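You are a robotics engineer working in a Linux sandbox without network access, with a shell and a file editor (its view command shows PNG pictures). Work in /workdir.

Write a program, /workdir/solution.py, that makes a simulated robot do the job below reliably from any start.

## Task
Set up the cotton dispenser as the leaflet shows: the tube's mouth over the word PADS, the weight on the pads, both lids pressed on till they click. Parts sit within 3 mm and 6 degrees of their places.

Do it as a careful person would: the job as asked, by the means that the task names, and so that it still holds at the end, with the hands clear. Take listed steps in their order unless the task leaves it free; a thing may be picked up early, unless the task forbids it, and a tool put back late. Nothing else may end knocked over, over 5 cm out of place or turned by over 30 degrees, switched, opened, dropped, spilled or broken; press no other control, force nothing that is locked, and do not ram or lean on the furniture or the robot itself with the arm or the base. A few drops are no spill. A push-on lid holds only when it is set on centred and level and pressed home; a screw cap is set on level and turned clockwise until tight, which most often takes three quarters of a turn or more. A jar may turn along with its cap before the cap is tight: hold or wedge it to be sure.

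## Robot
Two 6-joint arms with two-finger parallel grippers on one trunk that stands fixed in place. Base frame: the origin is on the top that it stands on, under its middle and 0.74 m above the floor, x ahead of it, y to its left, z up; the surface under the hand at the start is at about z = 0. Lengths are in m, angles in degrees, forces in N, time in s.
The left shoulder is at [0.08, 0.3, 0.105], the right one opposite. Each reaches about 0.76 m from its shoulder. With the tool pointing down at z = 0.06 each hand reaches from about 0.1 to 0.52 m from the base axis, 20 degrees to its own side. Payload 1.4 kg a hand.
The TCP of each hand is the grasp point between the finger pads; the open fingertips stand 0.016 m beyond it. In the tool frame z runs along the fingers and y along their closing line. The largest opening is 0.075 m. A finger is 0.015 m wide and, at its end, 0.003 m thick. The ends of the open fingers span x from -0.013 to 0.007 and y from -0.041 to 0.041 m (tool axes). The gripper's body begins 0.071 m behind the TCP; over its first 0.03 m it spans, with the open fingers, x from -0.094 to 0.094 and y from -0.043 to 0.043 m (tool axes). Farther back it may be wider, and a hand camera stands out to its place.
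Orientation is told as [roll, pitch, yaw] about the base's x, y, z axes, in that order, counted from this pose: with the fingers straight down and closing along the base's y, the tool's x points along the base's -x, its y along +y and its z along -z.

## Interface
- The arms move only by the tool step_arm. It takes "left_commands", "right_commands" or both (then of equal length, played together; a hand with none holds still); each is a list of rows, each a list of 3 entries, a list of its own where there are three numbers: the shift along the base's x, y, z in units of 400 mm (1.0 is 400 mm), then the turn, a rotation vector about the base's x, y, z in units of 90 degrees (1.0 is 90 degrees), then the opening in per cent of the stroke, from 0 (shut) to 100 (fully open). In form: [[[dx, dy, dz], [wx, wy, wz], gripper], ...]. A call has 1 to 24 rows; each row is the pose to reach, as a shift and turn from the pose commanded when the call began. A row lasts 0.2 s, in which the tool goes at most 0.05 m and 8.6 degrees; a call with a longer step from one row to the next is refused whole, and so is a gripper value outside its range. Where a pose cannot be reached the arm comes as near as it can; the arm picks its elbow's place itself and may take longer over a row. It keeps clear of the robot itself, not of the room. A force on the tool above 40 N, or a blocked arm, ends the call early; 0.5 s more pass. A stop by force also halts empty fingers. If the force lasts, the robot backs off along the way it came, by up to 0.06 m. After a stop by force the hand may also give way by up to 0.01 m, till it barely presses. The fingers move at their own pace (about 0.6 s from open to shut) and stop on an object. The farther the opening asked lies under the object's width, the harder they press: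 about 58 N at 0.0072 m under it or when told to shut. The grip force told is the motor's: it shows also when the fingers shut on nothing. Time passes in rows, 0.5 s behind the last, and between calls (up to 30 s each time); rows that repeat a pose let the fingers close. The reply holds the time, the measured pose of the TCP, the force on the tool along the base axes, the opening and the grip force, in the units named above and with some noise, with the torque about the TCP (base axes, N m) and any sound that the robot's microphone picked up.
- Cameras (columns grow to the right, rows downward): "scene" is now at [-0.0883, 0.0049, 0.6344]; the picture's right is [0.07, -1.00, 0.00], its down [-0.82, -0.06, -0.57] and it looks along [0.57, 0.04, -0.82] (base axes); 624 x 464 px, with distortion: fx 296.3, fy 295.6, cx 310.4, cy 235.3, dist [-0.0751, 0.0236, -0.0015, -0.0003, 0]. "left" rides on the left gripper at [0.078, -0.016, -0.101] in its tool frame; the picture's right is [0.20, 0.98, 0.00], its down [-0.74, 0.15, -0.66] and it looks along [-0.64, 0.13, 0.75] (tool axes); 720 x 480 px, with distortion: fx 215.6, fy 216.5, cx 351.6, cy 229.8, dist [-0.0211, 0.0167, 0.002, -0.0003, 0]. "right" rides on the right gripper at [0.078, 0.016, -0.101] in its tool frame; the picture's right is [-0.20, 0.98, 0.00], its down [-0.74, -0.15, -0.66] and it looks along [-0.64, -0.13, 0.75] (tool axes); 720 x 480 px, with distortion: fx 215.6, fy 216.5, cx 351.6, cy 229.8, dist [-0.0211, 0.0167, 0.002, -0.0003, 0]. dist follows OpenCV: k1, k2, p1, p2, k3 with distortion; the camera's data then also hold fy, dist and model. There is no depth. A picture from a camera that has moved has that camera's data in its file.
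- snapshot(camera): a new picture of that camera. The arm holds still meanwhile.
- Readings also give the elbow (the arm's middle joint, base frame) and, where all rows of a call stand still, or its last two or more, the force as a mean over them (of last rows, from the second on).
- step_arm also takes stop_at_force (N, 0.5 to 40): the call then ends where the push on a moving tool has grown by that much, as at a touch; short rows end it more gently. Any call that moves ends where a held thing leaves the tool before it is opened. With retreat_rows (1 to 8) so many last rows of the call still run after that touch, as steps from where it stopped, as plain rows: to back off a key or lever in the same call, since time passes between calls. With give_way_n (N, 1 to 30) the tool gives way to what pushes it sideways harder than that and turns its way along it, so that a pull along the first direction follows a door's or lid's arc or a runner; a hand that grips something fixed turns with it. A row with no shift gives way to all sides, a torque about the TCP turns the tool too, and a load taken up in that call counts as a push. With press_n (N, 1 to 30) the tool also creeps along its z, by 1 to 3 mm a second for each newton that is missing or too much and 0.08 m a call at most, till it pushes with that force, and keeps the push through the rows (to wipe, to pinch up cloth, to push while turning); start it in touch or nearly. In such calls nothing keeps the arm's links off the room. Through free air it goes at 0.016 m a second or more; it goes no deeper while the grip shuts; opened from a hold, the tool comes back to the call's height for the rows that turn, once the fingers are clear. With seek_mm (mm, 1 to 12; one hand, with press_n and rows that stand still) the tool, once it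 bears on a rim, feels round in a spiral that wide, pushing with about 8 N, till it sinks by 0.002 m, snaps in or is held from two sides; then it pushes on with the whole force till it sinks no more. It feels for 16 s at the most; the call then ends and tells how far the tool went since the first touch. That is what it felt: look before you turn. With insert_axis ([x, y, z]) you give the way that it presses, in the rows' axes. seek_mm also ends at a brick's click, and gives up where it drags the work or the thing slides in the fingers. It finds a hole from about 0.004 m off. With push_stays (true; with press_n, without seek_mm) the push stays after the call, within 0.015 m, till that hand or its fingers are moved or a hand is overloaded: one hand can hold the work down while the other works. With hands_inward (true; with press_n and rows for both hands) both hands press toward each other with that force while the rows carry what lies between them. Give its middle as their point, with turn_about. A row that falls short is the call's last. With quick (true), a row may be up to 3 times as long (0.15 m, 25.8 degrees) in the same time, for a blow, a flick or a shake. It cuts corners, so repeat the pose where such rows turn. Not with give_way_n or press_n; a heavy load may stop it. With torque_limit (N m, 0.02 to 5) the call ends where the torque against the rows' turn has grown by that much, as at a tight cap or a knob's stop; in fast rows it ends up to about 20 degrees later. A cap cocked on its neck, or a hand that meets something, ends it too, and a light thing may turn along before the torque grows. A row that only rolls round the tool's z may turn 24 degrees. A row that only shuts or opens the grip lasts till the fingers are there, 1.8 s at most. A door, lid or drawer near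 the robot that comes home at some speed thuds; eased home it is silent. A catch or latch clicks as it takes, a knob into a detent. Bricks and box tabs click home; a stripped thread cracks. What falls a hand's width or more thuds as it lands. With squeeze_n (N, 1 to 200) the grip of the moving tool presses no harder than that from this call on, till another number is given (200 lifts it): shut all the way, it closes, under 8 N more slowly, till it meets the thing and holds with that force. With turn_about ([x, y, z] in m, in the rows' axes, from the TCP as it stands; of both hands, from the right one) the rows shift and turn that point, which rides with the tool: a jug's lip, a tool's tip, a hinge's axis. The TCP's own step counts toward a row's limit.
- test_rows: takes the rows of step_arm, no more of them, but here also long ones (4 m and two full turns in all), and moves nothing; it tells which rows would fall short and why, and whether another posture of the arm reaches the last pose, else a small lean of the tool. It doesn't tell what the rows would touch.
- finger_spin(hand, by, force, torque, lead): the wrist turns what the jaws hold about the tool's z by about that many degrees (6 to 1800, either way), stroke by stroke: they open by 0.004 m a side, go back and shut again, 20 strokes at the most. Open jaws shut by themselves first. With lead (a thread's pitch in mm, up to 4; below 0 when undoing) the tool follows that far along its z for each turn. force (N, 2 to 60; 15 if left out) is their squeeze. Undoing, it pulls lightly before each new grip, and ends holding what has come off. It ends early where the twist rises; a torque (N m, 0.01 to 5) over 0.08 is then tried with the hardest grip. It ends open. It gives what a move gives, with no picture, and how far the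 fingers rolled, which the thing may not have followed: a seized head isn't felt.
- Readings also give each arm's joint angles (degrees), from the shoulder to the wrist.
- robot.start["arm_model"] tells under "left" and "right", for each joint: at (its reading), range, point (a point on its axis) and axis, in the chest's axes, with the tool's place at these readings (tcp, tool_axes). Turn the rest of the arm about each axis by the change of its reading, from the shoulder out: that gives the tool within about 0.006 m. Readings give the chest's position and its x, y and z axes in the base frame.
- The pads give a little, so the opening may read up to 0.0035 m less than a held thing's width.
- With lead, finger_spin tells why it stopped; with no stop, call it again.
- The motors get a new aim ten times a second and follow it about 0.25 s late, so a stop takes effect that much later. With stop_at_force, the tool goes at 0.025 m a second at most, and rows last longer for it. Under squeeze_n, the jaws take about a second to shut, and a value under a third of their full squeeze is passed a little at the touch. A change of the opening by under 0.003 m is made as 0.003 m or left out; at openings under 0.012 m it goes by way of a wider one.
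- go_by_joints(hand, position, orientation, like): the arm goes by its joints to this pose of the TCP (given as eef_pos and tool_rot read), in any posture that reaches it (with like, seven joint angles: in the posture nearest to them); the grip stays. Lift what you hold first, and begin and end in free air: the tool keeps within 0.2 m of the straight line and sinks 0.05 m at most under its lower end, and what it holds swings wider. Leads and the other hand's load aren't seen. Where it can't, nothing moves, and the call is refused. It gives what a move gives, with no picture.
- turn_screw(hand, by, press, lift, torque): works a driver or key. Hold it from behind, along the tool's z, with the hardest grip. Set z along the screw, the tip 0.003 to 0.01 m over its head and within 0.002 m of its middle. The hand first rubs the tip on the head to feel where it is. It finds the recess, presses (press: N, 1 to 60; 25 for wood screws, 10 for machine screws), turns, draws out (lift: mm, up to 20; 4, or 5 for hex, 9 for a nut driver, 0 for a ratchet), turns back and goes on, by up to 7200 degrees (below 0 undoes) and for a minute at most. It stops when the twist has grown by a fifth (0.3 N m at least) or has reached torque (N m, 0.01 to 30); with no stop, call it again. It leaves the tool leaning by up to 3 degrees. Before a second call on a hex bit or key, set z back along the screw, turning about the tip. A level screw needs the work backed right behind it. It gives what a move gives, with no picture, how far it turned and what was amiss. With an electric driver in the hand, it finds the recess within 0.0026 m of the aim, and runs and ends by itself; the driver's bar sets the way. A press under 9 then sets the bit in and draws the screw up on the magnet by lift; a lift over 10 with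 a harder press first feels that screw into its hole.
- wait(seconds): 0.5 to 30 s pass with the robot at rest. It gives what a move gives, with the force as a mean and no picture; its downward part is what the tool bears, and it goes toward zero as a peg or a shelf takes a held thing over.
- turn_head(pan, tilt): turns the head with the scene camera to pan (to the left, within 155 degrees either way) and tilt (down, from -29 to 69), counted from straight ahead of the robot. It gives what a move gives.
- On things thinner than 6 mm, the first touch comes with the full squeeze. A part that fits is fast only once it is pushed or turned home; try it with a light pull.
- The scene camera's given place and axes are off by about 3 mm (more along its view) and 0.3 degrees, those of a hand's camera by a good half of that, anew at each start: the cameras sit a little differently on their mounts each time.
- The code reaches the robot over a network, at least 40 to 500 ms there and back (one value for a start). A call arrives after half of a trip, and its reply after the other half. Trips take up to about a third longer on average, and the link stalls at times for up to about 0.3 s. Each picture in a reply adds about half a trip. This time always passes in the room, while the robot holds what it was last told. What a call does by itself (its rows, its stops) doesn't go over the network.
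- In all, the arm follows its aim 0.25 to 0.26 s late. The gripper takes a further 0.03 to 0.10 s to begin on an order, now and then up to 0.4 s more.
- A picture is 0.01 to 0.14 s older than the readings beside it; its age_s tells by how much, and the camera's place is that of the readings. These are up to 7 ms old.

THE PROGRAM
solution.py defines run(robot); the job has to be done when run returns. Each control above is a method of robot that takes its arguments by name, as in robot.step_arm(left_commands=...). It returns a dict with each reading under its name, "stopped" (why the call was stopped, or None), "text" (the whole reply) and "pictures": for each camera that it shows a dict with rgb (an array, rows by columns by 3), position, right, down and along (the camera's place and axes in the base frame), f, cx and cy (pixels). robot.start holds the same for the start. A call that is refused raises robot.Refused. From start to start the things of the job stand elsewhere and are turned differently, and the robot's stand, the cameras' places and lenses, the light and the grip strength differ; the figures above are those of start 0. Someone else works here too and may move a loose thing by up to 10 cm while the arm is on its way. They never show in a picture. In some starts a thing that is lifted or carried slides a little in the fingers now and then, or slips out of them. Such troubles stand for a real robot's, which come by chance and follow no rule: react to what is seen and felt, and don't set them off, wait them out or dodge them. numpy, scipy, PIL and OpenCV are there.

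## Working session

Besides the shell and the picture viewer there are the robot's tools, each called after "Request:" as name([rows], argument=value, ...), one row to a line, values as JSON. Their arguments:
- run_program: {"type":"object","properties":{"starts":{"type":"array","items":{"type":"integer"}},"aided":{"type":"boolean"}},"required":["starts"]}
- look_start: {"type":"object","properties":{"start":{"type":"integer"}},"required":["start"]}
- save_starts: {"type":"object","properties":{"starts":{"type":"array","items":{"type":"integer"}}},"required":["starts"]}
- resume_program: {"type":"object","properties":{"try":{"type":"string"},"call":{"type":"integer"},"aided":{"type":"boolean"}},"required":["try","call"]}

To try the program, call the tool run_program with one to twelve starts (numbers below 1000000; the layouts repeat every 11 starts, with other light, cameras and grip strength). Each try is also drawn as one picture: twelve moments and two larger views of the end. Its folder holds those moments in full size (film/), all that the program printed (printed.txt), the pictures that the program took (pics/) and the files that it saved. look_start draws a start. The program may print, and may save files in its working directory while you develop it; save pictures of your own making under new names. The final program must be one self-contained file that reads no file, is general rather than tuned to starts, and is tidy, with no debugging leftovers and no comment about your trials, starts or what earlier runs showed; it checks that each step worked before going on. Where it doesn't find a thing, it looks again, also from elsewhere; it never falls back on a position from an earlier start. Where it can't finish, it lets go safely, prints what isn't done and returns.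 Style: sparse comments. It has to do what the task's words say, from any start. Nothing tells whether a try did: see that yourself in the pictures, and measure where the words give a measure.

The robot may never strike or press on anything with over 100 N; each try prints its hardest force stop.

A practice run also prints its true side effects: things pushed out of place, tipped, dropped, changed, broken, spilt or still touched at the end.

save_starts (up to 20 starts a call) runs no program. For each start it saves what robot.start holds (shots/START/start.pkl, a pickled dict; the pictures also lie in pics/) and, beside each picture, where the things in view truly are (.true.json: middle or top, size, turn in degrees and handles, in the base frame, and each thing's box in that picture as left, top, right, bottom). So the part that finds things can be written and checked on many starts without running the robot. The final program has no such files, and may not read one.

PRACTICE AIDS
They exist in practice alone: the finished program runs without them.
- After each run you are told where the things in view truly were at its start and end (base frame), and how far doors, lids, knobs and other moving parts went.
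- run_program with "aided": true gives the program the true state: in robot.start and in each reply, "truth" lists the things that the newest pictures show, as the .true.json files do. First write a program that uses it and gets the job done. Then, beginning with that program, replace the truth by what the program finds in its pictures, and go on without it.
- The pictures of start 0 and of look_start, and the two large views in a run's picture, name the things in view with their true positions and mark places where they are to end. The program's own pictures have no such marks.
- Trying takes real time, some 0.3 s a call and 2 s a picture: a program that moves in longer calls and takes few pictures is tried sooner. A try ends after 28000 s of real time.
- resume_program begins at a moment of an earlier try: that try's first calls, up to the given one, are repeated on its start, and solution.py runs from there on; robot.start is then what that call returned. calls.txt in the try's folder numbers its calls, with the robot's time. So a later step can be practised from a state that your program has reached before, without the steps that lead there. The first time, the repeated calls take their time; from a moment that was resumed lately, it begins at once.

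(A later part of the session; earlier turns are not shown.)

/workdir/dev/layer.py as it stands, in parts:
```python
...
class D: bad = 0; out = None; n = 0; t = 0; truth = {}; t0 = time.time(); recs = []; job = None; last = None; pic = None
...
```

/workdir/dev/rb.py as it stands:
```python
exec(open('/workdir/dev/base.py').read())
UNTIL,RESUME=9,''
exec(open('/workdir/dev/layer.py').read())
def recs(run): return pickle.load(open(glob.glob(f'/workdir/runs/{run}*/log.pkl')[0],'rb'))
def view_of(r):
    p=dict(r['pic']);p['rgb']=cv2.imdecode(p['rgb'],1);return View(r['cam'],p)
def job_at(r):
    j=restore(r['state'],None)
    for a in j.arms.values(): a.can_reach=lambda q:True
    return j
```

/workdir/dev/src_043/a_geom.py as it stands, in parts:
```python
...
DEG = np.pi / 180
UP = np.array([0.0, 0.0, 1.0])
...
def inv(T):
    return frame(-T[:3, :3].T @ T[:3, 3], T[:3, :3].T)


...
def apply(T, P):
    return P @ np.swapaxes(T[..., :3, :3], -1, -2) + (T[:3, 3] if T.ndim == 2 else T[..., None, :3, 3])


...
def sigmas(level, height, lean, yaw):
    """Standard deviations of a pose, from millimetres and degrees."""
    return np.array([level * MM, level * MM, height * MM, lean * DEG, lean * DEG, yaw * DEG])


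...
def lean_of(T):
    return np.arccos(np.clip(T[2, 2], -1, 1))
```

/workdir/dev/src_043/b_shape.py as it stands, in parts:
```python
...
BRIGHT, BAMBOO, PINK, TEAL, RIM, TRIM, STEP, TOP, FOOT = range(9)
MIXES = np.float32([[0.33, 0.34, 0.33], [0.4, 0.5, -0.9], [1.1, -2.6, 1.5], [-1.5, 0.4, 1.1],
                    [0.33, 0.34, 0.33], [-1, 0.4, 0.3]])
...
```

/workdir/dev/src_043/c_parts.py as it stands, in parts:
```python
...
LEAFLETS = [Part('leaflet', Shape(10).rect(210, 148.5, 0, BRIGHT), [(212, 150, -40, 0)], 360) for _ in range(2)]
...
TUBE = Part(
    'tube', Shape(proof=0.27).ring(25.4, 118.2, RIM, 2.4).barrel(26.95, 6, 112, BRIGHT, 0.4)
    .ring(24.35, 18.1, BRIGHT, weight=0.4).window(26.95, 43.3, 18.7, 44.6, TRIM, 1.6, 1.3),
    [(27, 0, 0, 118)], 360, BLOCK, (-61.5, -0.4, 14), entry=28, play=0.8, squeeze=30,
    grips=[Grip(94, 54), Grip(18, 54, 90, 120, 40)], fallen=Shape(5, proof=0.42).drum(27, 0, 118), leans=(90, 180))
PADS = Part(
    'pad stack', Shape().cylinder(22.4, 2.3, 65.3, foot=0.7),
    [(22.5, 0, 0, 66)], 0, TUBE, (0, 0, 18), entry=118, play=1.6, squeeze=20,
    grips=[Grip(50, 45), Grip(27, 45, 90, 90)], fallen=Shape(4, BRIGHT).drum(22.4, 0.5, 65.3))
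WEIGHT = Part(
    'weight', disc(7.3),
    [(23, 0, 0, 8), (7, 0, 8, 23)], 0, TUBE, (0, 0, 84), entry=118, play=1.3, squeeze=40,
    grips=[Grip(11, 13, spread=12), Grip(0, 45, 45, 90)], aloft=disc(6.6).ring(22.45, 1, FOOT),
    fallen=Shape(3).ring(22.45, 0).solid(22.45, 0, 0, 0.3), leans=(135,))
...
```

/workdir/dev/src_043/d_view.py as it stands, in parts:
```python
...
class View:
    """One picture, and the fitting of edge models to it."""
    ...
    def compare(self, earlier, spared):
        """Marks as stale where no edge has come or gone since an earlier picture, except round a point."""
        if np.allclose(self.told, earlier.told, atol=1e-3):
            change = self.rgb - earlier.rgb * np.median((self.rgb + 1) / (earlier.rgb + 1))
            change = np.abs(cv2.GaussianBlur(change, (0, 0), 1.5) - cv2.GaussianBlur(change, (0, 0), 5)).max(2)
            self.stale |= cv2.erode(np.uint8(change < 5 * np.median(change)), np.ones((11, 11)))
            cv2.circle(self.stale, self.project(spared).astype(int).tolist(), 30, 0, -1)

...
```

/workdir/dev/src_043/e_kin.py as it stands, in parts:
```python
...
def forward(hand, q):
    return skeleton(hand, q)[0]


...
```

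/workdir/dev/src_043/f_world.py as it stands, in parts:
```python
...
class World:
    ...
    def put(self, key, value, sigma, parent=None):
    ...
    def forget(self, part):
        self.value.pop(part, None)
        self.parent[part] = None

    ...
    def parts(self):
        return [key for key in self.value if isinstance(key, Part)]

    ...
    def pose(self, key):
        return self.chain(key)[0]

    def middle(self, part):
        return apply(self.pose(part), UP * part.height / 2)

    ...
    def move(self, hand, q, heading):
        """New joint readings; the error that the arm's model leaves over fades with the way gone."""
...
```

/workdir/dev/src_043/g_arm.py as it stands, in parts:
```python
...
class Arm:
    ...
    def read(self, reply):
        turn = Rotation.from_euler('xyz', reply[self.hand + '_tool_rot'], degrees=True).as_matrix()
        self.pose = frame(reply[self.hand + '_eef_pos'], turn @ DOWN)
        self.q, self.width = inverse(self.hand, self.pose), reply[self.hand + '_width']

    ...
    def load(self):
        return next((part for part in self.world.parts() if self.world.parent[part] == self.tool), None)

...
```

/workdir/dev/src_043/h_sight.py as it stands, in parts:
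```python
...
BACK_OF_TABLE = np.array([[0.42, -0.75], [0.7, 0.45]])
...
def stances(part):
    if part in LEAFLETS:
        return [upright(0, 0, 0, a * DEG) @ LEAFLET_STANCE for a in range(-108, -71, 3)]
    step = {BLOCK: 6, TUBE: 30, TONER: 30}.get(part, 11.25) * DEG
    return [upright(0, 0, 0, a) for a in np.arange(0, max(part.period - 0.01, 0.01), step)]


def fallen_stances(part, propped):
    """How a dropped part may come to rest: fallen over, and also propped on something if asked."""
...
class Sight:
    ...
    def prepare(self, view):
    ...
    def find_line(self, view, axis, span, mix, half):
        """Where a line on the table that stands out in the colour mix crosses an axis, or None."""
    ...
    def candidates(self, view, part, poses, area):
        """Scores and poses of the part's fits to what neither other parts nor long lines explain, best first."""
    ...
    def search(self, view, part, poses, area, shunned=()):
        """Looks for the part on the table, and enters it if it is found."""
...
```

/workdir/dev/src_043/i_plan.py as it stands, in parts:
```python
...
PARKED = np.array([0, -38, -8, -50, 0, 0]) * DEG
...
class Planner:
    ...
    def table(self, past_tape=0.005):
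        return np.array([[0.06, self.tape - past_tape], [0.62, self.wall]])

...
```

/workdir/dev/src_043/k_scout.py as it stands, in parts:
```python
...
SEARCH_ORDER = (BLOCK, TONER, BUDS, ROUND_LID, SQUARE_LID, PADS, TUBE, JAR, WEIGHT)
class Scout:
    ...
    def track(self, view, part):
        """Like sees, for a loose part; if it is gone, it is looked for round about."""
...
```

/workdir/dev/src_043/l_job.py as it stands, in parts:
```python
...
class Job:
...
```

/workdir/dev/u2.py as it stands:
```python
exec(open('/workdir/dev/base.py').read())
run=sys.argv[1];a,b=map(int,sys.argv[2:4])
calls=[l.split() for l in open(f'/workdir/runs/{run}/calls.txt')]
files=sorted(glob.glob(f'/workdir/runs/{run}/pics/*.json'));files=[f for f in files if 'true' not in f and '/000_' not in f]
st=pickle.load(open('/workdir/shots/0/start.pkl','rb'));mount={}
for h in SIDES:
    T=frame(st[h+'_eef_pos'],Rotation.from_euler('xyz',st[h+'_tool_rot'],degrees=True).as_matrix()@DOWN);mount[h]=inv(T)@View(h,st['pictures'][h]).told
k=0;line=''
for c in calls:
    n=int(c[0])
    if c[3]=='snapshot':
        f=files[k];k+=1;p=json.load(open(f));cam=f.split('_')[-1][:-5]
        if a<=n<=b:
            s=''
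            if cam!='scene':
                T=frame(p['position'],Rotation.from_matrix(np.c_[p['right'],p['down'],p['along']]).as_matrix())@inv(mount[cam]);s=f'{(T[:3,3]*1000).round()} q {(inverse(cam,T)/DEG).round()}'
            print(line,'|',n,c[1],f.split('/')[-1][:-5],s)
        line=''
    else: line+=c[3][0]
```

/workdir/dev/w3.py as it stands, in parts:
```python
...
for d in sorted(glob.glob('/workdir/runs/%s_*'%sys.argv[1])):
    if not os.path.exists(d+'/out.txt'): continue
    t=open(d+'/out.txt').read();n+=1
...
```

View /workdir/runs/034_start86/film.png

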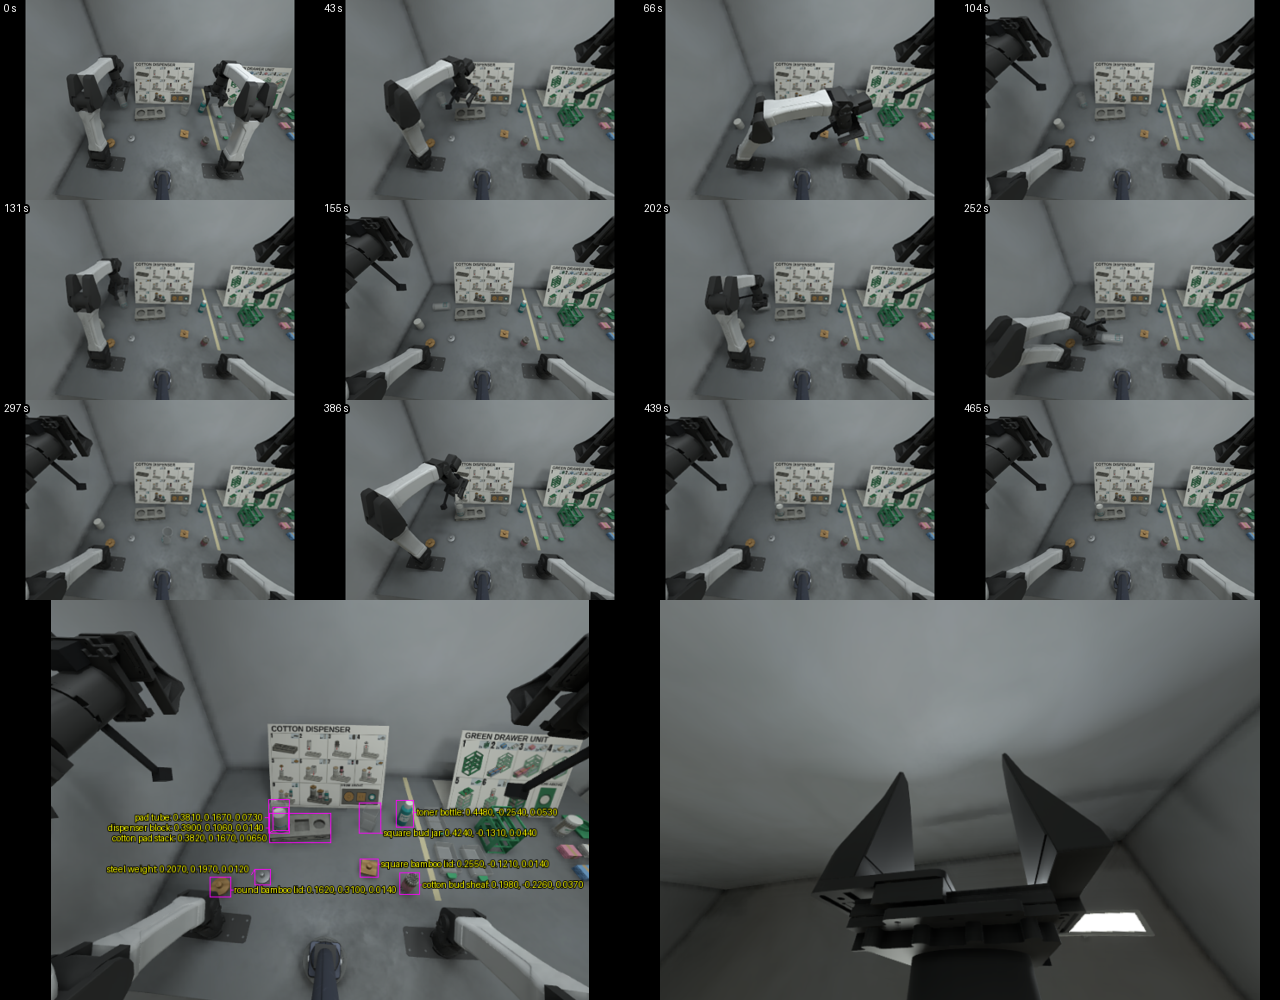

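```bash
cd /workdir && python dev/u2.py 043_start142 25 215 | sed 's/  */ /g'; cat dev/mont.py | head -20
```

```text
tsts | 26 77.2 034_left [382. 411. 186.] q [ 17. 12. -13. -14. 4. -1.]
 | 27 77.8 035_scene 
ts | 30 81.3 038_left [406. 314. 165.] q [ -0. 8. -3. -24. 0. -16.]
s | 32 84.5 041_left [407. 310. 121.] q [ -0. 8. 7. -34. 0. -16.]
ssssts | 39 96.4 050_left [285. 181. 160.] q [-30. -11. 16. -24. 5. 5.]
sssss | 45 106.2 057_left [287. 179. 150.] q [-30. -11. 19. -27. 5. 6.]
ss | 48 111.0 061_left [286. 179. 132.] q [-31. -12. 23. -31. 5. 5.]
ss | 51 115.4 065_left [287. 179. 176.] q [-30. -10. 12. -21. 5. 5.]
 | 52 115.8 066_scene 
sts | 56 122.0 070_left [415. 417. 116.] q [ 16. 13. 2. -36. 4. -1.]
s | 58 124.8 073_left [413. 415. 81.] q [ 16. 13. 10. -44. 4. -0.]
ssssts | 65 139.4 082_left [283. 180. 220.] q [-31. -8. 0. -11. 3. -1.]
sss | 69 145.5 086_left [285. 181. 207.] q [-30. -9. 3. -13. 3. -1.]
s | 71 147.8 089_left [285. 182. 209.] q [-30. -9. 3. -13. 3. -2.]
sss | 75 155.6 094_left [286. 179. 159.] q [-31. -11. 17. -25. 3. -2.]
ss | 78 159.9 097_left [287. 180. 199.] q [-30. -9. 6. -16. 3. -2.]
 | 79 160.3 098_scene 
sts | 83 167.3 102_left [205. 305. 72.] q [ -2. -39. 52. -31. 12. 32.]
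s | 85 170.0 105_left [206. 305. 41.] q [ -3. -39. 59. -39. 13. 33.]
sssssstsssssts | 100 196.1 122_scene 
 | 101 196.7 123_scene 
ts | 104 208.0 127_left [196. 230. 179.] q [-31. -33. 25. -12. 2. -5.]
sssts | 110 218.6 133_scene 
 | 111 219.1 134_scene 
tss | 115 233.0 139_left [236. 314. 117.] q [-13. -23. 35. -17. 5. -62.]
stss | 120 243.3 144_left [234. 318. 69.] q [ 3. -26. 47. -35. 8. 18.]
s | 122 246.0 147_left [233. 320. 37.] q [ 3. -25. 53. -43. 8. 19.]
ssssts | 129 259.4 155_left [283. 180. 180.] q [-32. -5. 7. -14. 6. -1.]
sssss | 135 269.2 161_left [284. 179. 166.] q [-32. -6. 10. -18. 5. -1.]
ssssss | 142 281.0 169_left [285. 179. 166.] q [-32. -6. 10. -18. 5. -1.]
sss | 146 287.0 173_left [285. 180. 163.] q [-32. -6. 11. -18. 5. -2.]
sssss | 152 296.8 180_left [284. 180. 166.] q [-32. -6. 10. -18. 5. -2.]
ssss | 157 305.7 186_left [285. 179. 138.] q [-32. -7. 18. -25. 5. -2.]
ss | 160 309.9 189_left [285. 180. 172.] q [-32. -6. 9. -17. 5. -2.]
 | 161 310.2 190_scene 
stss | 166 319.5 195_left [207. 433. 76.] q [ 38. -26. 46. -40. 9. 14.]
s | 168 322.2 197_left [210. 434. 48.] q [ 38. -24. 51. -47. 9. 15.]
sssstss | 176 338.0 206_left [286. 179. 191.] q [-31. -9. 7. -17. 4. -1.]
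sssss | 182 348.1 213_left [285. 179. 174.] q [-31. -10. 12. -20. 4. -1.]
ss | 185 352.3 216_left [285. 180. 176.] q [-31. -10. 12. -20. 5. -1.]
ssss | 190 360.3 221_left [284. 179. 178.] q [-31. -10. 11. -20. 4. -1.]
sss | 194 366.4 226_left [284. 181. 178.] q [-31. -10. 11. -19. 5. -1.]
ss | 197 370.6 229_left [287. 180. 169.] q [-31. -8. 11. -19. 4. -1.]
ss | 200 375.2 232_left [287. 179. 201.] q [-31. -6. 3. -13. 4. -1.]
sts | 204 380.2 236_left [283. 179. 192.] q [-28. -3. 1. -8. 7. 28.]
sssssss | 212 394.6 245_scene 
import sys
from PIL import Image, ImageDraw
# usage: mont.py out cols scale files[:l,t,r,b] ; hand pictures are turned upright (crop given after the turn)
out,cols,sc=sys.argv[1],int(sys.argv[2]),float(sys.argv[3])
ims=[]
for f in sys.argv[4:]:
    f,*c=f.split(':')
    im=Image.open(f).convert('RGB')
    if f.endswith('left.png') or f.endswith('right.png'): im=im.rotate(180)
    if c: im=im.crop([int(x) for x in c[0].split(',')])
    im=im.resize((int(im.width*sc),int(im.height*sc)),Image.LANCZOS)
    ImageDraw.Draw(im).text((2,2),'/'.join(f.split('/')[-3::2]),fill=(255,255,0))
    ims.append(im)
w=max(i.width for i in ims);h=max(i.height for i in ims)
W=Image.new('RGB',(w*cols,h*((len(ims)+cols-1)//cols)))
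for k,i in enumerate(ims):W.paste(i,(w*(k%cols),h*(k//cols)))
W.save('v/'+out+'.png')
```

```bash
cd /workdir && P=runs/043_start142/pics; python dev/mont.py a 2 0.9 $P/123_scene.png $P/127_left.png $P/134_scene.png $P/139_left.png
```

```text
(no output)
```

View /workdir/v/a.png

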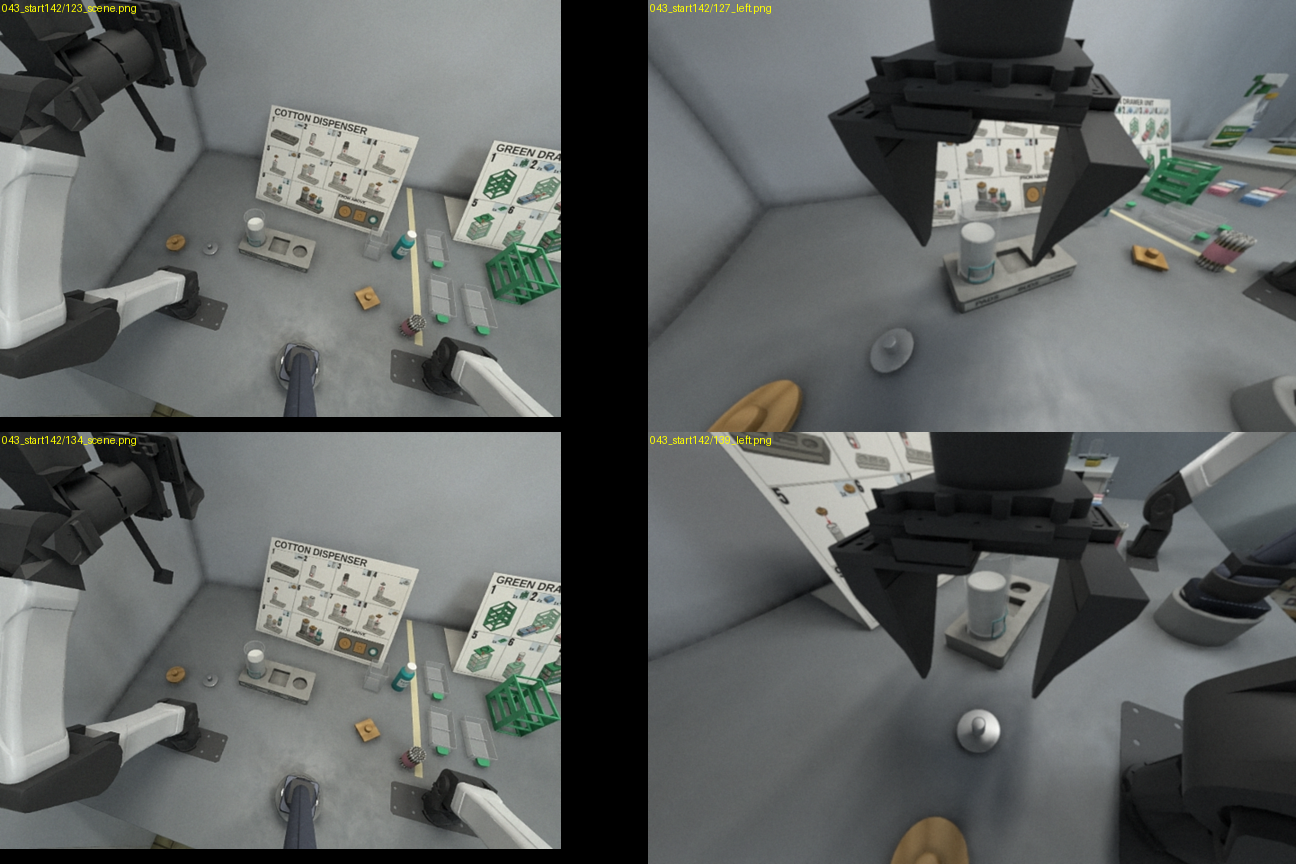

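```bash
cd /workdir && cat dev/base.py; cat src/d_view.py; cat dev/u3.py | head -30
```

```text
import pickle,sys,time,glob,json
for f in sorted(glob.glob('/workdir/src/*.py')): exec(compile(open(f).read(),f,'exec'))
np.set_printoptions(precision=2,suppress=True,linewidth=170)
TN={'dispenser block':BLOCK,'pad tube':TUBE,'cotton pad stack':PADS,'steel weight':WEIGHT,'round bamboo lid':ROUND_LID,'square bud jar':JAR,'cotton bud sheaf':BUDS,'square bamboo lid':SQUARE_LID,'toner bottle':TONER,'dispenser leaflet':LEAFLETS[0]}
def shot_truth(s):
    T={}
    for c in ('scene','left','right'):
        for t in json.load(open(f'/workdir/shots/{s}/pics/000_{c}.true.json'))['things']:
            if t['name'] in TN: T[TN[t['name']]]=upright(*t['centre'][:2],0,t['yaw']*DEG)
    return T
def sheet(tiles,cols,name='a'):
    h=max(t.shape[0] for t in tiles);w=max(t.shape[1] for t in tiles)
    W=np.zeros((h*((len(tiles)+cols-1)//cols),w*cols,3),np.uint8)
    for k,t in enumerate(tiles):W[k//cols*h:k//cols*h+t.shape[0],k%cols*w:k%cols*w+t.shape[1]]=t
    cv2.imwrite(f'/workdir/v/{name}.png',W)
def draw(v,items,s=3,crop=True,size=None,r=9):
    im=np.clip(v.rgb[...,::-1]*110/v.level,0,255).astype(np.uint8)
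    im[v.covered>0,2]=im[v.covered>0,2]//2+50
    A=np.vstack([v.project(apply(M,v.outline(sh,M,masked=False)[:,:3])) for sh,M in items]+[np.zeros((0,2))])
    if crop and len(A): lo=np.maximum(A.min(0)-12,0).astype(int);hi=np.minimum(A.max(0)+12,v.size).astype(int)
    else: lo=v.size*0;hi=v.size
    if size: s=size/(hi-lo).max()
    im=cv2.resize(im[lo[1]:hi[1],lo[0]:hi[0]],None,fx=s,fy=s,interpolation=cv2.INTER_CUBIC)
    for u in A[:len(A)*(r>0)]: cv2.circle(im,tuple(np.round(((u-lo+.5)*s-.5)*8).astype(int)),r,(0,255,255),-1,cv2.LINE_AA,3)
    return im
def scatter(x,y,bad,s=None,size=520):
    im=np.full((size,size,3),255,np.uint8);lo=np.array([x.min(),y.min()]);hi=np.array([x.max(),y.max()])
    for i in range(len(x)):
        u=(np.array([x[i],y[i]])-lo)/(hi-lo)*(size-60)+40
        cv2.circle(im,(int(u[0]),size-int(u[1])),int(3 if s is None else s[i]),(0,0,255) if bad[i] else (0,160,0),-1)
    for t in np.linspace(0,1,6):
        v=lo+(hi-lo)*t;k=int(t*(size-60)+40)
        cv2.putText(im,'%.3g'%v[0],(k-15,size-10),0,.35,0);cv2.putText(im,'%.3g'%v[1],(0,size-k),0,.35,0)
    return im
# ---------------------------------------------------------------- fitting models to pictures

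Fit = namedtuple('Fit', 'pose info pull count quality strain')


class View:
    """One picture, and the fitting of edge models to it."""

    def __init__(self, name, picture):
        self.name = name
        rgb = np.asarray(picture['rgb'], np.float32)
        self.size = np.array(rgb.shape[1::-1])
        self.focal = np.array([picture['f'], picture.get('fy', picture['f'])])
        self.centre = np.array([picture['cx'], picture['cy']])
        self.dist = np.array(picture.get('dist', np.zeros(5)), float)
        axes = np.c_[picture['right'], picture['down'], picture['along']]
        self.told = frame(picture['position'], Rotation.from_matrix(axes).as_matrix())
        grey = rgb.mean(2) + 1
        lit = grey > np.percentile(grey, 35)
        self.level = float(np.median(grey[lit]))
        self.rgb = cv2.GaussianBlur(rgb / np.median(rgb[lit] / grey[lit, None], 0), (0, 0), 0.6)
        grey = self.rgb.mean(2)
        self.noise = max(0.5, 1.48 * float(np.median(np.abs(grey[:, 2:] - grey[:, :-2])[lit[:, 2:]])))
        self.covered, self.stale = np.zeros((2, *grey.shape), np.uint8)

    def compare(self, earlier, spared):
        """Marks as stale where no edge has come or gone since an earlier picture, except round a point."""
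        if np.allclose(self.told, earlier.told, atol=1e-3):
            change = self.rgb - earlier.rgb * np.median((self.rgb + 1) / (earlier.rgb + 1))
            change = np.abs(cv2.GaussianBlur(change, (0, 0), 1.5) - cv2.GaussianBlur(change, (0, 0), 5)).max(2)
            self.stale |= cv2.erode(np.uint8(change < 5 * np.median(change)), np.ones((11, 11)))
            cv2.circle(self.stale, self.project(spared).astype(int).tolist(), 30, 0, -1)

    def project(self, P):
        z = np.maximum(P[..., 2], 1e-3)
        x, y = np.clip(P[..., 0] / z, -4, 4), np.clip(P[..., 1] / z, -4, 4)
        k1, k2, p1, p2, k3 = self.dist
        r2 = x * x + y * y
        k = 1 + r2 * (k1 + r2 * (k2 + r2 * k3))
        u = x * k + 2 * p1 * x * y + p2 * (r2 + 2 * x * x)
        v = y * k + 2 * p2 * x * y + p1 * (r2 + 2 * y * y)
        return np.stack([u, v], -1) * self.focal + self.centre

    def sample(self, uv, image=None):
        image = self.rgb if image is None else image
        flat = uv.reshape(-1, 2).astype(np.float32)
        n = len(flat)
        grid = np.pad(flat, ((0, -n % 1024), (0, 0))).reshape(-1, 1024, 2)
        out = cv2.remap(image, grid, None, cv2.INTER_LINEAR, borderMode=cv2.BORDER_REPLICATE)
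        return out.reshape((-1,) + image.shape[2:])[:n].reshape(uv.shape[:-1] + image.shape[2:])

    def shows(self, P, uv, masked=True):
        seen = (P[..., 2] > 0.015) & (uv > 4).all(-1) & (uv < self.size - 5).all(-1)
        return seen & (self.sample(uv, self.covered) == 0) if masked else seen

    def cover(self, P, margin=2):
        """Marks the hull of the points P (camera frame) as hidden."""
        if len(P) and P[:, 2].min() > 0.005:
            hull = cv2.convexHull(np.clip(self.project(P), -4000, 4000).round().astype(np.int32))
            cv2.fillConvexPoly(self.covered, hull, 255)
            cv2.polylines(self.covered, [hull], True, 255, 2 * margin)

    def outline(self, shape, M, screens=(), masked=True, framed=True):
        """The edge samples of a shape at pose M (camera frame) that this picture can show."""
        eye = inv(M)[:3, 3]
        E = shape.edges(eye)
        P = apply(M, E[:, :3])
        seen = ~shape.hides(eye, E[:, :3], 0.1 * MM) & (self.shows(P, self.project(P), masked) | (not framed))
        for other, pose in screens:
            back = inv(pose)
            seen &= ~other.hides(back[:3, 3], apply(back, P), -0.7 * MM, 0.98)
        ray = unit(E[:, :3] - eye)
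        across = np.cross(ray, unit(E[:, 3:6]))
        seen &= (np.linalg.norm(across, axis=1) > 0.2) & ((E[:, 9] != RIM) | (ray[:, 2] < -0.17))
        seen &= (E[:, 9] != FOOT) | ((ray * E[:, 6:9]).sum(1) < 0)
        seen &= (E[:, 9] != TEAL) | (np.abs((unit(across) * E[:, 6:9]).sum(1)) > 0.25)
        pixel = unit(across) * (P[:, 2] ** 2 / np.linalg.norm(P, axis=1) / self.focal[0])[:, None]
        inner, crowded = np.ones(len(E), bool), np.zeros(len(E), bool)
        for s in (-1, 1):  # an inner edge right beside the outline can't be told from it
            near, far = (shape.hides(eye, E[:, :3] + s * k * pixel, reach=9) for k in (0.5, 3.0))
            crowded |= near & ~far
            inner &= near
        E[~inner & (E[:, 9] >= STEP), 9] = shape.skin
        E[E[:, 9] == TOP, 9] = BRIGHT
        return E[seen & ~(inner & crowded)]

    def trace(self, E, M):
        """Pixels, tangents, outward normals, line widths, and pixel motion per twist of the part."""
        R = M[:3, :3]
        P = apply(M, E[:, :3])
        uv = self.project(P)
        D = np.stack([self.project(P + 1e-5 * R[:, i]) - uv for i in range(3)], 2) / 1e-5
        along = np.einsum('nij,nj->ni', D, E[:, 3:6])
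        normal = unit(along[:, ::-1] * [1, -1])
        out = np.einsum('ni,nij,nj->n', normal, D, E[:, 6:9])
        normal *= np.where(out < 0, -1, 1)[:, None]
        gain = np.linalg.norm(np.einsum('ni,nij->nj', normal, D), axis=1)
        width = E[:, 10] * np.where(E[:, 9] == RIM, np.abs(out), gain)
        return uv, along, normal, width, np.concatenate([D, np.cross(E[:, None, :3], D)], 2)

    def contrast(self, kind, at, normal, width, along=None, image=None, reach=1.0):
        """Edge strength, in units of noise, at pixels at[sample, trial]."""
        out = np.zeros(at.shape[:2], np.float32)
        for k in np.unique(kind).astype(int):
            i = kind == k
            n = normal[i] if normal.ndim == 3 else normal[i, None]
            taps = [0] if along is None else [t * along[i, None] for t in (-0.4, -0.2, 0, 0.2, 0.4)]

            def colour(offset):
                return sum(self.sample(at[i] + offset * n + t, image) for t in taps) / len(taps)

            if k == STEP:
                d = colour(-reach) - colour(reach)
                grey = d @ MIXES[BRIGHT]
                out[i] = np.sqrt(np.maximum(2 * (d * d) @ MIXES[BRIGHT] - grey ** 2, 0))
            elif k < RIM:
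                out[i] = (colour(-reach) - colour(reach)) @ MIXES[k]
            else:
                mix = MIXES[k]
                w = width[i].reshape(i.sum(), -1, 1)
                middle = (colour(w / 4) + colour(-w / 4)) @ mix / 2
                a, b = (middle - colour(s * (w / 2 + 1.3 * reach)) @ mix for s in (-1, 1))
                out[i] = (a * b > 0) * ((a + b) / 2 - 0.25 * np.sign(a) * np.abs(a - b))
        return out / self.noise

    def match(self, E, M, reach):
        """For each sample: offset to the likeliest edge along its normal, trust in it, Jacobian."""
        uv, along, normal, width, J = self.trace(E, M)
        d = np.arange(-reach - 0.5, reach + 0.6, 0.5)
        c = self.contrast(E[:, 9], uv[:, None] + d[:, None] * normal[:, None], normal, width, along).clip(0)
        mid = c[:, 1:-1]
        peak = (mid >= c[:, :-2]) & (mid > c[:, 2:])
        merit = peak * mid / (mid + 8) * np.exp(-0.5 * (d[1:-1] / (0.7 * reach)) ** 2)
        i, k = np.arange(len(E)), merit.argmax(1) + 1
        a, b, e = c[i, k - 1], c[i, k], c[i, k + 1]
        offset = d[k] + 0.25 * np.clip((a - e) / np.minimum(a - 2 * b + e, -1e-6), -1, 1)
        trust = (merit.max(1) > 0) * b ** 3 / (b ** 3 + 2.2 ** 3)
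        return offset, trust, np.einsum('ni,nij->nj', normal, J)

    def refine(self, shape, M0, prior, start, screens=(), masked=True, reaches=(4, 3, 2, 2)):
        """Pulls the pose onto the nearest edges. Gives a Fit, or None where too little shows."""
        stiff, M = np.linalg.inv(prior), start
        for reach in reaches:
            E = self.outline(shape, M, screens, masked)
            if len(E) < 12:
                return None
            offset, trust, J = self.match(E, M, reach)
            away, step = untwist(inv(M0) @ M), np.zeros(6)
            for scale in np.geomspace(reach * 0.7, max(0.45, reach * 0.2), 5):
                agree = trust / (1 + ((offset - J @ step) / scale / 1.5) ** 2) ** 2
                w = agree * E[:, 11] / 0.6 ** 2
                step = np.linalg.solve(J.T * w @ J + stiff, J.T @ (w * offset) - stiff @ away)
            M = M @ twist(step)
        w *= min(1.0, 250 / max(w.sum(), 1e-6))
        away, info = untwist(inv(M0) @ M), J.T * w @ J
        return Fit(M, info, info @ away + J.T @ (w * (offset - J @ step)), len(E),
                   float(agree @ E[:, 11] / E[:, 11].sum()), float(away @ stiff @ away))

    def fit(self, shape, M, prior, screens=(), masked=True):
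        """Best pose near M, where prior is the covariance of M's error as a twist of the part."""
        E = self.outline(shape, M, screens, masked)
        if len(E) < 12:
            return None
        E = E[::len(E) // 130 + 1]
        uv, _, normal, width, J = self.trace(E, M)
        shift = J.mean(0)
        spread = shift @ prior @ shift.T
        span = np.minimum(3.2 * np.sqrt(np.diag(spread)), 60)
        starts = [M]
        if span.max() > 3:
            pitch = max(1.0, span.max() / 25)
            grid = np.stack(np.meshgrid(*(np.arange(-s, s + pitch, pitch) for s in span)), -1).reshape(-1, 2)
            pull = grid @ np.linalg.inv(spread)
            cost = (pull * grid).sum(1)
            grid, steps, cost = grid[cost < 12], pull[cost < 12] @ shift @ prior, cost[cost < 12]
            at = uv[:, None] + np.einsum('nij,kj->nki', J, steps)
            c = self.contrast(E[:, 9], at, normal, width, image=cv2.GaussianBlur(self.rgb, (0, 0), 1.1), reach=1.6)
            score = E[:, 11] @ (c / (np.abs(c) + 3)) / E[:, 11].sum() - 0.003 * cost
            for _ in range(3):
                if len(score) and score.max() > 0:
                    k = score.argmax()
                    starts.append(M @ twist(steps[k]))
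                    score[np.linalg.norm(grid - grid[k], axis=1) < 4] = 0
        fits = [self.refine(shape, M, prior, s, screens, masked, (5, 4, 3) if span.max() > 12 else (3,)) for s in starts]
        fits = [self.refine(shape, M, prior, f.pose, screens, masked, (2,)) for f in fits if f]
        best = max(filter(None, fits), key=lambda f: f.quality - 0.003 * f.strain, default=None)
        return best and self.refine(shape, M, prior, best.pose, screens, masked, (3, 2, 2))

    def support(self, shape, M, par=0.0):
        """Summed edge strength along the outline; each sample scores from -1 to 1, less par."""
        E = self.outline(shape, M)
        if not len(E):
            return 0.0
        uv, along, normal, width, _ = self.trace(E, M)
        c = self.contrast(E[:, 9], uv[:, None], normal, width, along)[:, 0]
        return E[:, 11] @ (c / (np.abs(c) + 2) - par)

    def scan(self, part, camera, stances, area):
        """Poses of a part that rests, in one of the stances, within a table area; the likeliest first."""
        back, tile, found = inv(camera), 0.16 * camera[2, 3], []
        extent = np.ptp(part.shape.rows[:, :3], axis=0).max()
        blurred = {}
        for x in np.arange(area[0][0] + tile / 2, area[1][0] + tile / 2, tile):
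            for y in np.arange(area[0][1] + tile / 2, area[1][1] + tile / 2, tile):
                middle = apply(back, np.array([x, y, 0.03]))
                if middle[2] < 0.06 or (np.abs(self.project(middle) - self.centre) > 0.55 * self.size).any():
                    continue
                pixel = middle[2] / self.focal[0]
                blur = int(np.clip(extent / pixel / 45 + 0.5, 1, 3))
                if blur not in blurred:
                    blurred[blur] = cv2.GaussianBlur(self.rgb, (0, 0), 0.7 * blur)
                n = int(tile / (1.4 * blur * pixel)) + 1
                shifts = np.array([(i, j, 0) for i in range(n) for j in range(n)]) / n * tile - [tile / 2, tile / 2, 0]
                shifts = shifts[(shifts[:, :2] + [x, y] < area[1] + MM).all(1)]
                for stance in stances:
                    T = frame((x, y, 0)) @ stance
                    E = self.outline(part.shape_at(T, True), back @ T, framed=False)
                    if len(E) < 12:
                        continue
                    E = E[::len(E) // 60 + 1]
                    uv, _, normal, width, _ = self.trace(E, back @ T)
                    if np.linalg.cond(np.cov(uv.T)) > 18:  # a disc seen edge-on would fit any line
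                        continue
                    P = apply(back, apply(T, E[:, :3])[:, None] + shifts).astype(np.float32)
                    at = self.project(P)
                    c = self.contrast(E[:, 9], at, normal, width, image=blurred[blur], reach=blur)
                    w = E[:, 11:] * self.shows(P, at)
                    score = (w * c / (np.abs(c) + 2)).sum(0) / np.maximum(w.sum(0), 0.7 * E[:, 11].sum())
                    found.append((score.max(), frame(shifts[score.argmax()]) @ T))
        return [T for _, T in sorted(found, key=lambda f: -f[0])]


exec(open('/workdir/dev/rb.py').read())
for d in sorted(glob.glob('/workdir/runs/0%s*'%sys.argv[1])):
    if not glob.glob(d+'/log.pkl'): continue
    R=pickle.load(open(d+'/log.pkl','rb'))
    for h in SIDES:
        cmd=None;A=[];y=[];bias=[]
        for r in R:
            if r['kind']=='pic':
                a=loads(r['state'])[h];cmd=a['command'];b=a['bias'];bias.append(b);drag=a['drag']
            elif r['kind']=='step_arm' and h+'_commands' in r['kw'] and cmd is not None:
                P=np.array([frame(cmd[:3,3]+np.array(s)*.4,rot(np.array(w)*90*DEG)@cmd[:3,:3]) for s,w,_ in r['kw'][h+'_commands']])
                cmd=P[-1];rep=r['rep']
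                if rep['stopped'] or 'out of reach' in rep['text']: break
                if len(P)<7: continue
                Q=inverse(h,P);way=Q[-2]-Q[-1];way=np.sign(way)*(abs(way)>.1*DEG)*(abs(Q[-2]-Q[0])>2.5*DEG)
                q=inverse(h,frame(rep[h+'_eef_pos']+b,Rotation.from_euler('xyz',rep[h+'_tool_rot'],degrees=True).as_matrix()@DOWN))
                Ji=np.linalg.inv(jacobian(h,q,np.zeros(3)))
                T,joints,_=skeleton(h,q*[0,1,1,1,1,1]);load=abs(np.dot([2.0,2.3,1.1],np.r_[joints[2:4,0],T[0,3]]-joints[1,0]))
                fr=np.array([0.45,0.15+load,1.25,1.2,1.05,0.9])
                for j in np.flatnonzero(way):
                    A.append(np.r_[Ji[j]*sigmas(1,1,1,1)/DEG,-np.eye(6)[j]*way[j]*fr[j]]);y.append((q-Q[-2])[j]/DEG)
        if len(A)<60: continue
        A=np.array(A);y=np.array(y);x=np.linalg.lstsq(A,y,rcond=None)[0];x0=np.linalg.lstsq(A[:,6:],y,rcond=None)[0]
        print(d[14:],h[0],len(y),'off',x[:6].round(1),'fr',x[6:].round(1),'rms %.2f %.2f'%((y-A[:,6:]@x0).std(),(y-A@x).std()),'bias',(np.median(bias,0)/MM).round(1))
```

```bash
cd /workdir && cat > dev/ub.py <<'E'
# offline replay helpers for unaided runs
exec(open('/workdir/dev/rb.py').read())
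def upic(run,name):
    f=f'/workdir/runs/{run}/pics/{name}';p=json.load(open(f+'.json'));p['rgb']=cv2.imread(f+'.png')[...,::-1]
    if 'f' not in p: p['f']=p['fx']
    return View(name.split('_')[1],p)
def ujob(run):
    class R: start=pickle.load(open('/workdir/shots/0/start.pkl','rb'))
    j=Job(R)
    for h,a in j.arms.items():
        a.q=PARKED;a.pose=forward(h,PARKED);j.world.move(h,PARKED,a.heading);a.evidence=1e6*np.eye(3);a.can_reach=lambda q:True
    v=j.sight.prepare(upic(run,'004_scene'));j.scout.backdrops=[v,v];s,p=j.sight,j.planner
    p.wall=s.find_line(v,1,(.39,.9),-MIXES[BRIGHT],10) or p.wall;p.tape=s.find_line(v,1,(-.6,0),MIXES[BAMBOO],6) or p.tape
    for part in (*LEAFLETS,*SEARCH_ORDER): s.search(v,part,stances(part),BACK_OF_TABLE if part in LEAFLETS else p.table())
    return j
def show(j,v,part,poses,area):
    for sc,T in j.sight.candidates(v,part,poses,area)[:6]: print('   %.2f'%sc,(apply(T,UP*part.height/2)*1000).round(),'lean %.0f'%(lean_of(T)/DEG))
E
cat > /tmp/t.py <<'E'
exec(open('/workdir/dev/ub.py').read())
run='043_start142';j=ujob(run);w=j.world
print([(p.name,(w.middle(p)*1000).round().tolist()) for p in w.parts()])
for p in (TUBE,PADS): w.put(p,p.seat,sigmas(.5,.5,.3,1),p.home)
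j.scout.backdrops[1]=j.sight.prepare(upic(run,'098_scene'));w.forget(WEIGHT)
for lost in ((.21,.30,.1),(.25,.24,.15),(.28,.19,.16)):
    j.scout.lost[WEIGHT]=np.array(lost);w.forget(WEIGHT)
    v=j.sight.prepare(upic(run,'123_scene'))
    for b in j.scout.backdrops: v.compare(b,apply(inv(v.told),j.scout.lost[WEIGHT]*[1,1,0]))
    print(lost);show(j,v,WEIGHT,stances(WEIGHT)+fallen_stances(WEIGHT,True),j.planner.table())
    print(j.scout.search(v,WEIGHT),w.middle(WEIGHT)*1000,lean_of(w.pose(WEIGHT))/DEG)
    D.out=sys.stdout;j.scout.track(j.sight.prepare(upic(run,'127_left')),WEIGHT);D.out=None
    if WEIGHT in w.value: print(w.middle(WEIGHT)*1000,lean_of(w.pose(WEIGHT))/DEG)
    a=j.arms['left'];a.q=PARKED;w.move('left',PARKED,a.heading)
E
python /tmp/t.py
```

```text
[('leaflet', [498.0, 35.0, 142.0]), ('block', [280.0, 127.0, 14.0]), ('toner', [357.0, -218.0, 53.0]), ('bud sheaf', [142.0, -235.0, 37.0]), ('round lid', [216.0, 423.0, 14.0]), ('square lid', [197.0, -136.0, 14.0]), ('pad stack', [415.0, 416.0, 33.0]), ('tube', [405.0, 313.0, 59.0]), ('jar', [343.0, -140.0, 44.0]), ('weight', [202.0, 306.0, 11.0])]
(0.21, 0.3, 0.1)
   0.24 [227. 205.  14.] lean 135
   0.05 [229. 314.  12.] lean 0
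   0.03 [126. 330.  14.] lean 135
   -0.01 [126. 330.  14.] lean 135
   -0.04 [201. 303.  14.] lean 135
   -0.10 [154. 352.  14.] lean 135
True [227.37 208.5   13.83] 135.1010545123044
[0 0]     obs left weight True q0.58 s23 n42 q0.57 s19 n43 d [ 14.1 -50.8  29.2  -7.1   0.6   6.6] 
[228.18 204.1   14.12] 133.53242643590832
(0.25, 0.24, 0.15)
   0.07 [229. 314.  12.] lean 0
   0.04 [132. 314.  14.] lean 135
   0.01 [121. 403.  14.] lean 135
   0.00 [215. 324.  14.] lean 135
   -0.06 [ 63. 535.  14.] lean 135
   -0.09 [225. 317.  14.] lean 135
True [230.66 316.26  11.5 ] 0.002621227200574986
[0 0]     obs left weight False q0.13 s10 n61 q0.15 s10 n60 d [0. 0. 0. 0. 0. 0.] 
[0 0]     cands [(0.11, 241, 363), (0.02, 229, 240), (-0.03, 233, 361), (-0.05, 227, 358)]
[0 0]     obs left weight True q0.59 s9 n61 d [-5.7 -1.5  7.4  3.3 -1.8  0.1] 
[0 0]   search left weight True 2.4s 
[233.62 357.63  11.5 ] 0.022667754303841648
(0.28, 0.19, 0.16)
   0.25 [223. 135.  14.] lean 135
   0.14 [232. 310.  14.] lean 135
   0.10 [229. 314.  12.] lean 0
   0.08 [132. 311.  14.] lean 135
   0.06 [215. 324.  14.] lean 135
   0.02 [123. 326.  14.] lean 135
True [236.04 130.8   13.86] 134.548840859964
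[0 0]     obs left weight True q0.57 s19 n19 q0.59 s20 n21 d [-6.1 18.7 -8.6  2.1  3.1  1.6] 
[232.24 141.55  13.23] 131.8708444262878
```

```bash
cd /workdir && grep -l "DROPPED" runs/*/out.txt | sed 's/runs\///; s/\/out.txt//' | tr '\n' ' '; echo; grep -l "backdrops\|compare" dev/*.py | xargs ls -lt | head; cat $(grep -l "compare(" dev/[a-z][0-9].py | xargs ls -t | head -1)
```

```text
021_start23 021_start24 021_start25 021_start26 021_start27 021_start28 021_start29 021_start30 023_start31 027_start32 027_start33 027_start34 027_start35 027_start36 027_start37 027_start38 027_start39 036_start100 036_start101 036_start102 036_start103 036_start104 036_start105 036_start106 036_start107 036_start108 036_start98 036_start99 
-rw-r--r-- 1 agent agent  1075 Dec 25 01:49 dev/ub.py
-rw-r--r-- 1 agent agent 94838 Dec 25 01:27 dev/baseline_043.py
-rw-r--r-- 1 agent agent  9053 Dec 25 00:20 dev/layer.py
-rw-r--r-- 1 agent agent 94482 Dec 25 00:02 dev/baseline_037.py
-rw-r--r-- 1 agent agent  2063 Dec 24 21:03 dev/f7.py
-rw-r--r-- 1 agent agent 89722 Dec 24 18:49 dev/baseline_031.py
-rw-r--r-- 1 agent agent   336 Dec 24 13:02 dev/f8.py
exec(open('/workdir/dev/fd.py').read())
tiles=[]
D.out=sys.stdout if len(sys.argv)>5 else None
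for c in cases():
    part=c['part']
    if part.name.startswith(tuple(sys.argv[1].split(','))) and (c['t']['tilt']>10 or c['t']['foot_top_z'][0]>.01):
        j=job_at(c['pics'][0]);j.world.forget(part);out=[]
        for k in list(j.world.value):
            if isinstance(k,str) and k.startswith('stub'): j.world.value.pop(k)
        for i,r in enumerate(c['pics']):
            o=job_at(r);D.truth=loads(r['truth']);D.pic=D.n=r['n'];cen=D.truth[part]['centre']
            for h,a in j.arms.items():
                a.q,a.width,a.heading,a.pose=o.arms[h].q,o.arms[h].width,o.arms[h].heading,o.arms[h].pose;j.world.move(h,a.q,a.heading)
            v=j.sight.prepare(view_of(r));t0=time.time();FITS.clear()
            if i==0: v.compare(view_of(c["before"]),np.array([9,9,1.]))
            if part not in j.world.value:
                ok=j.sight.search(v,part,stances(part)+fallen_stances(part,c['t']['tilt']<80),np.array(cen[:2])+[[-.15],[.15]]);f='S'
            else:
                ok=j.scout.sees(v,part);f='F' if ok and j.sight.face(v,part) else ''
            im,A=crop(v,j,cen,int(sys.argv[2]),float(sys.argv[3]))
            if part in j.world.value:
                M=j.world.relative(v.name,part)[0];T=j.world.pose(part)
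                for u in v.project(apply(M,v.outline(part.shape_at(T),M)[:,:3])): cv2.circle(im,tuple((A@np.r_[u,1]*8).astype(int)),6,(0,255,255),-1,cv2.LINE_AA,3)
                cv2.circle(im,tuple((A@np.r_[v.project(apply(M,UP*part.height)),1]).astype(int)),3,(0,0,255),-1)
                out.append('%s%s q%.2f %s l%.0f %.0fs'%(f,ok,max([x.quality for x in FITS[-2:] if x],default=0),((j.world.middle(part)-cen)/MM).round().astype(int),lean_of(T)/DEG,time.time()-t0))
            else: out.append('-')
            cv2.putText(im,'%s:%d'%(c['run'],r['n']),(3,14),0,.5,(0,255,0));tiles.append(im)
        print(c['run'],part.name,c['t']['tilt'],' | '.join(out),flush=True)
sheet(tiles,int(sys.argv[4]),os.environ.get('O','a'))
```

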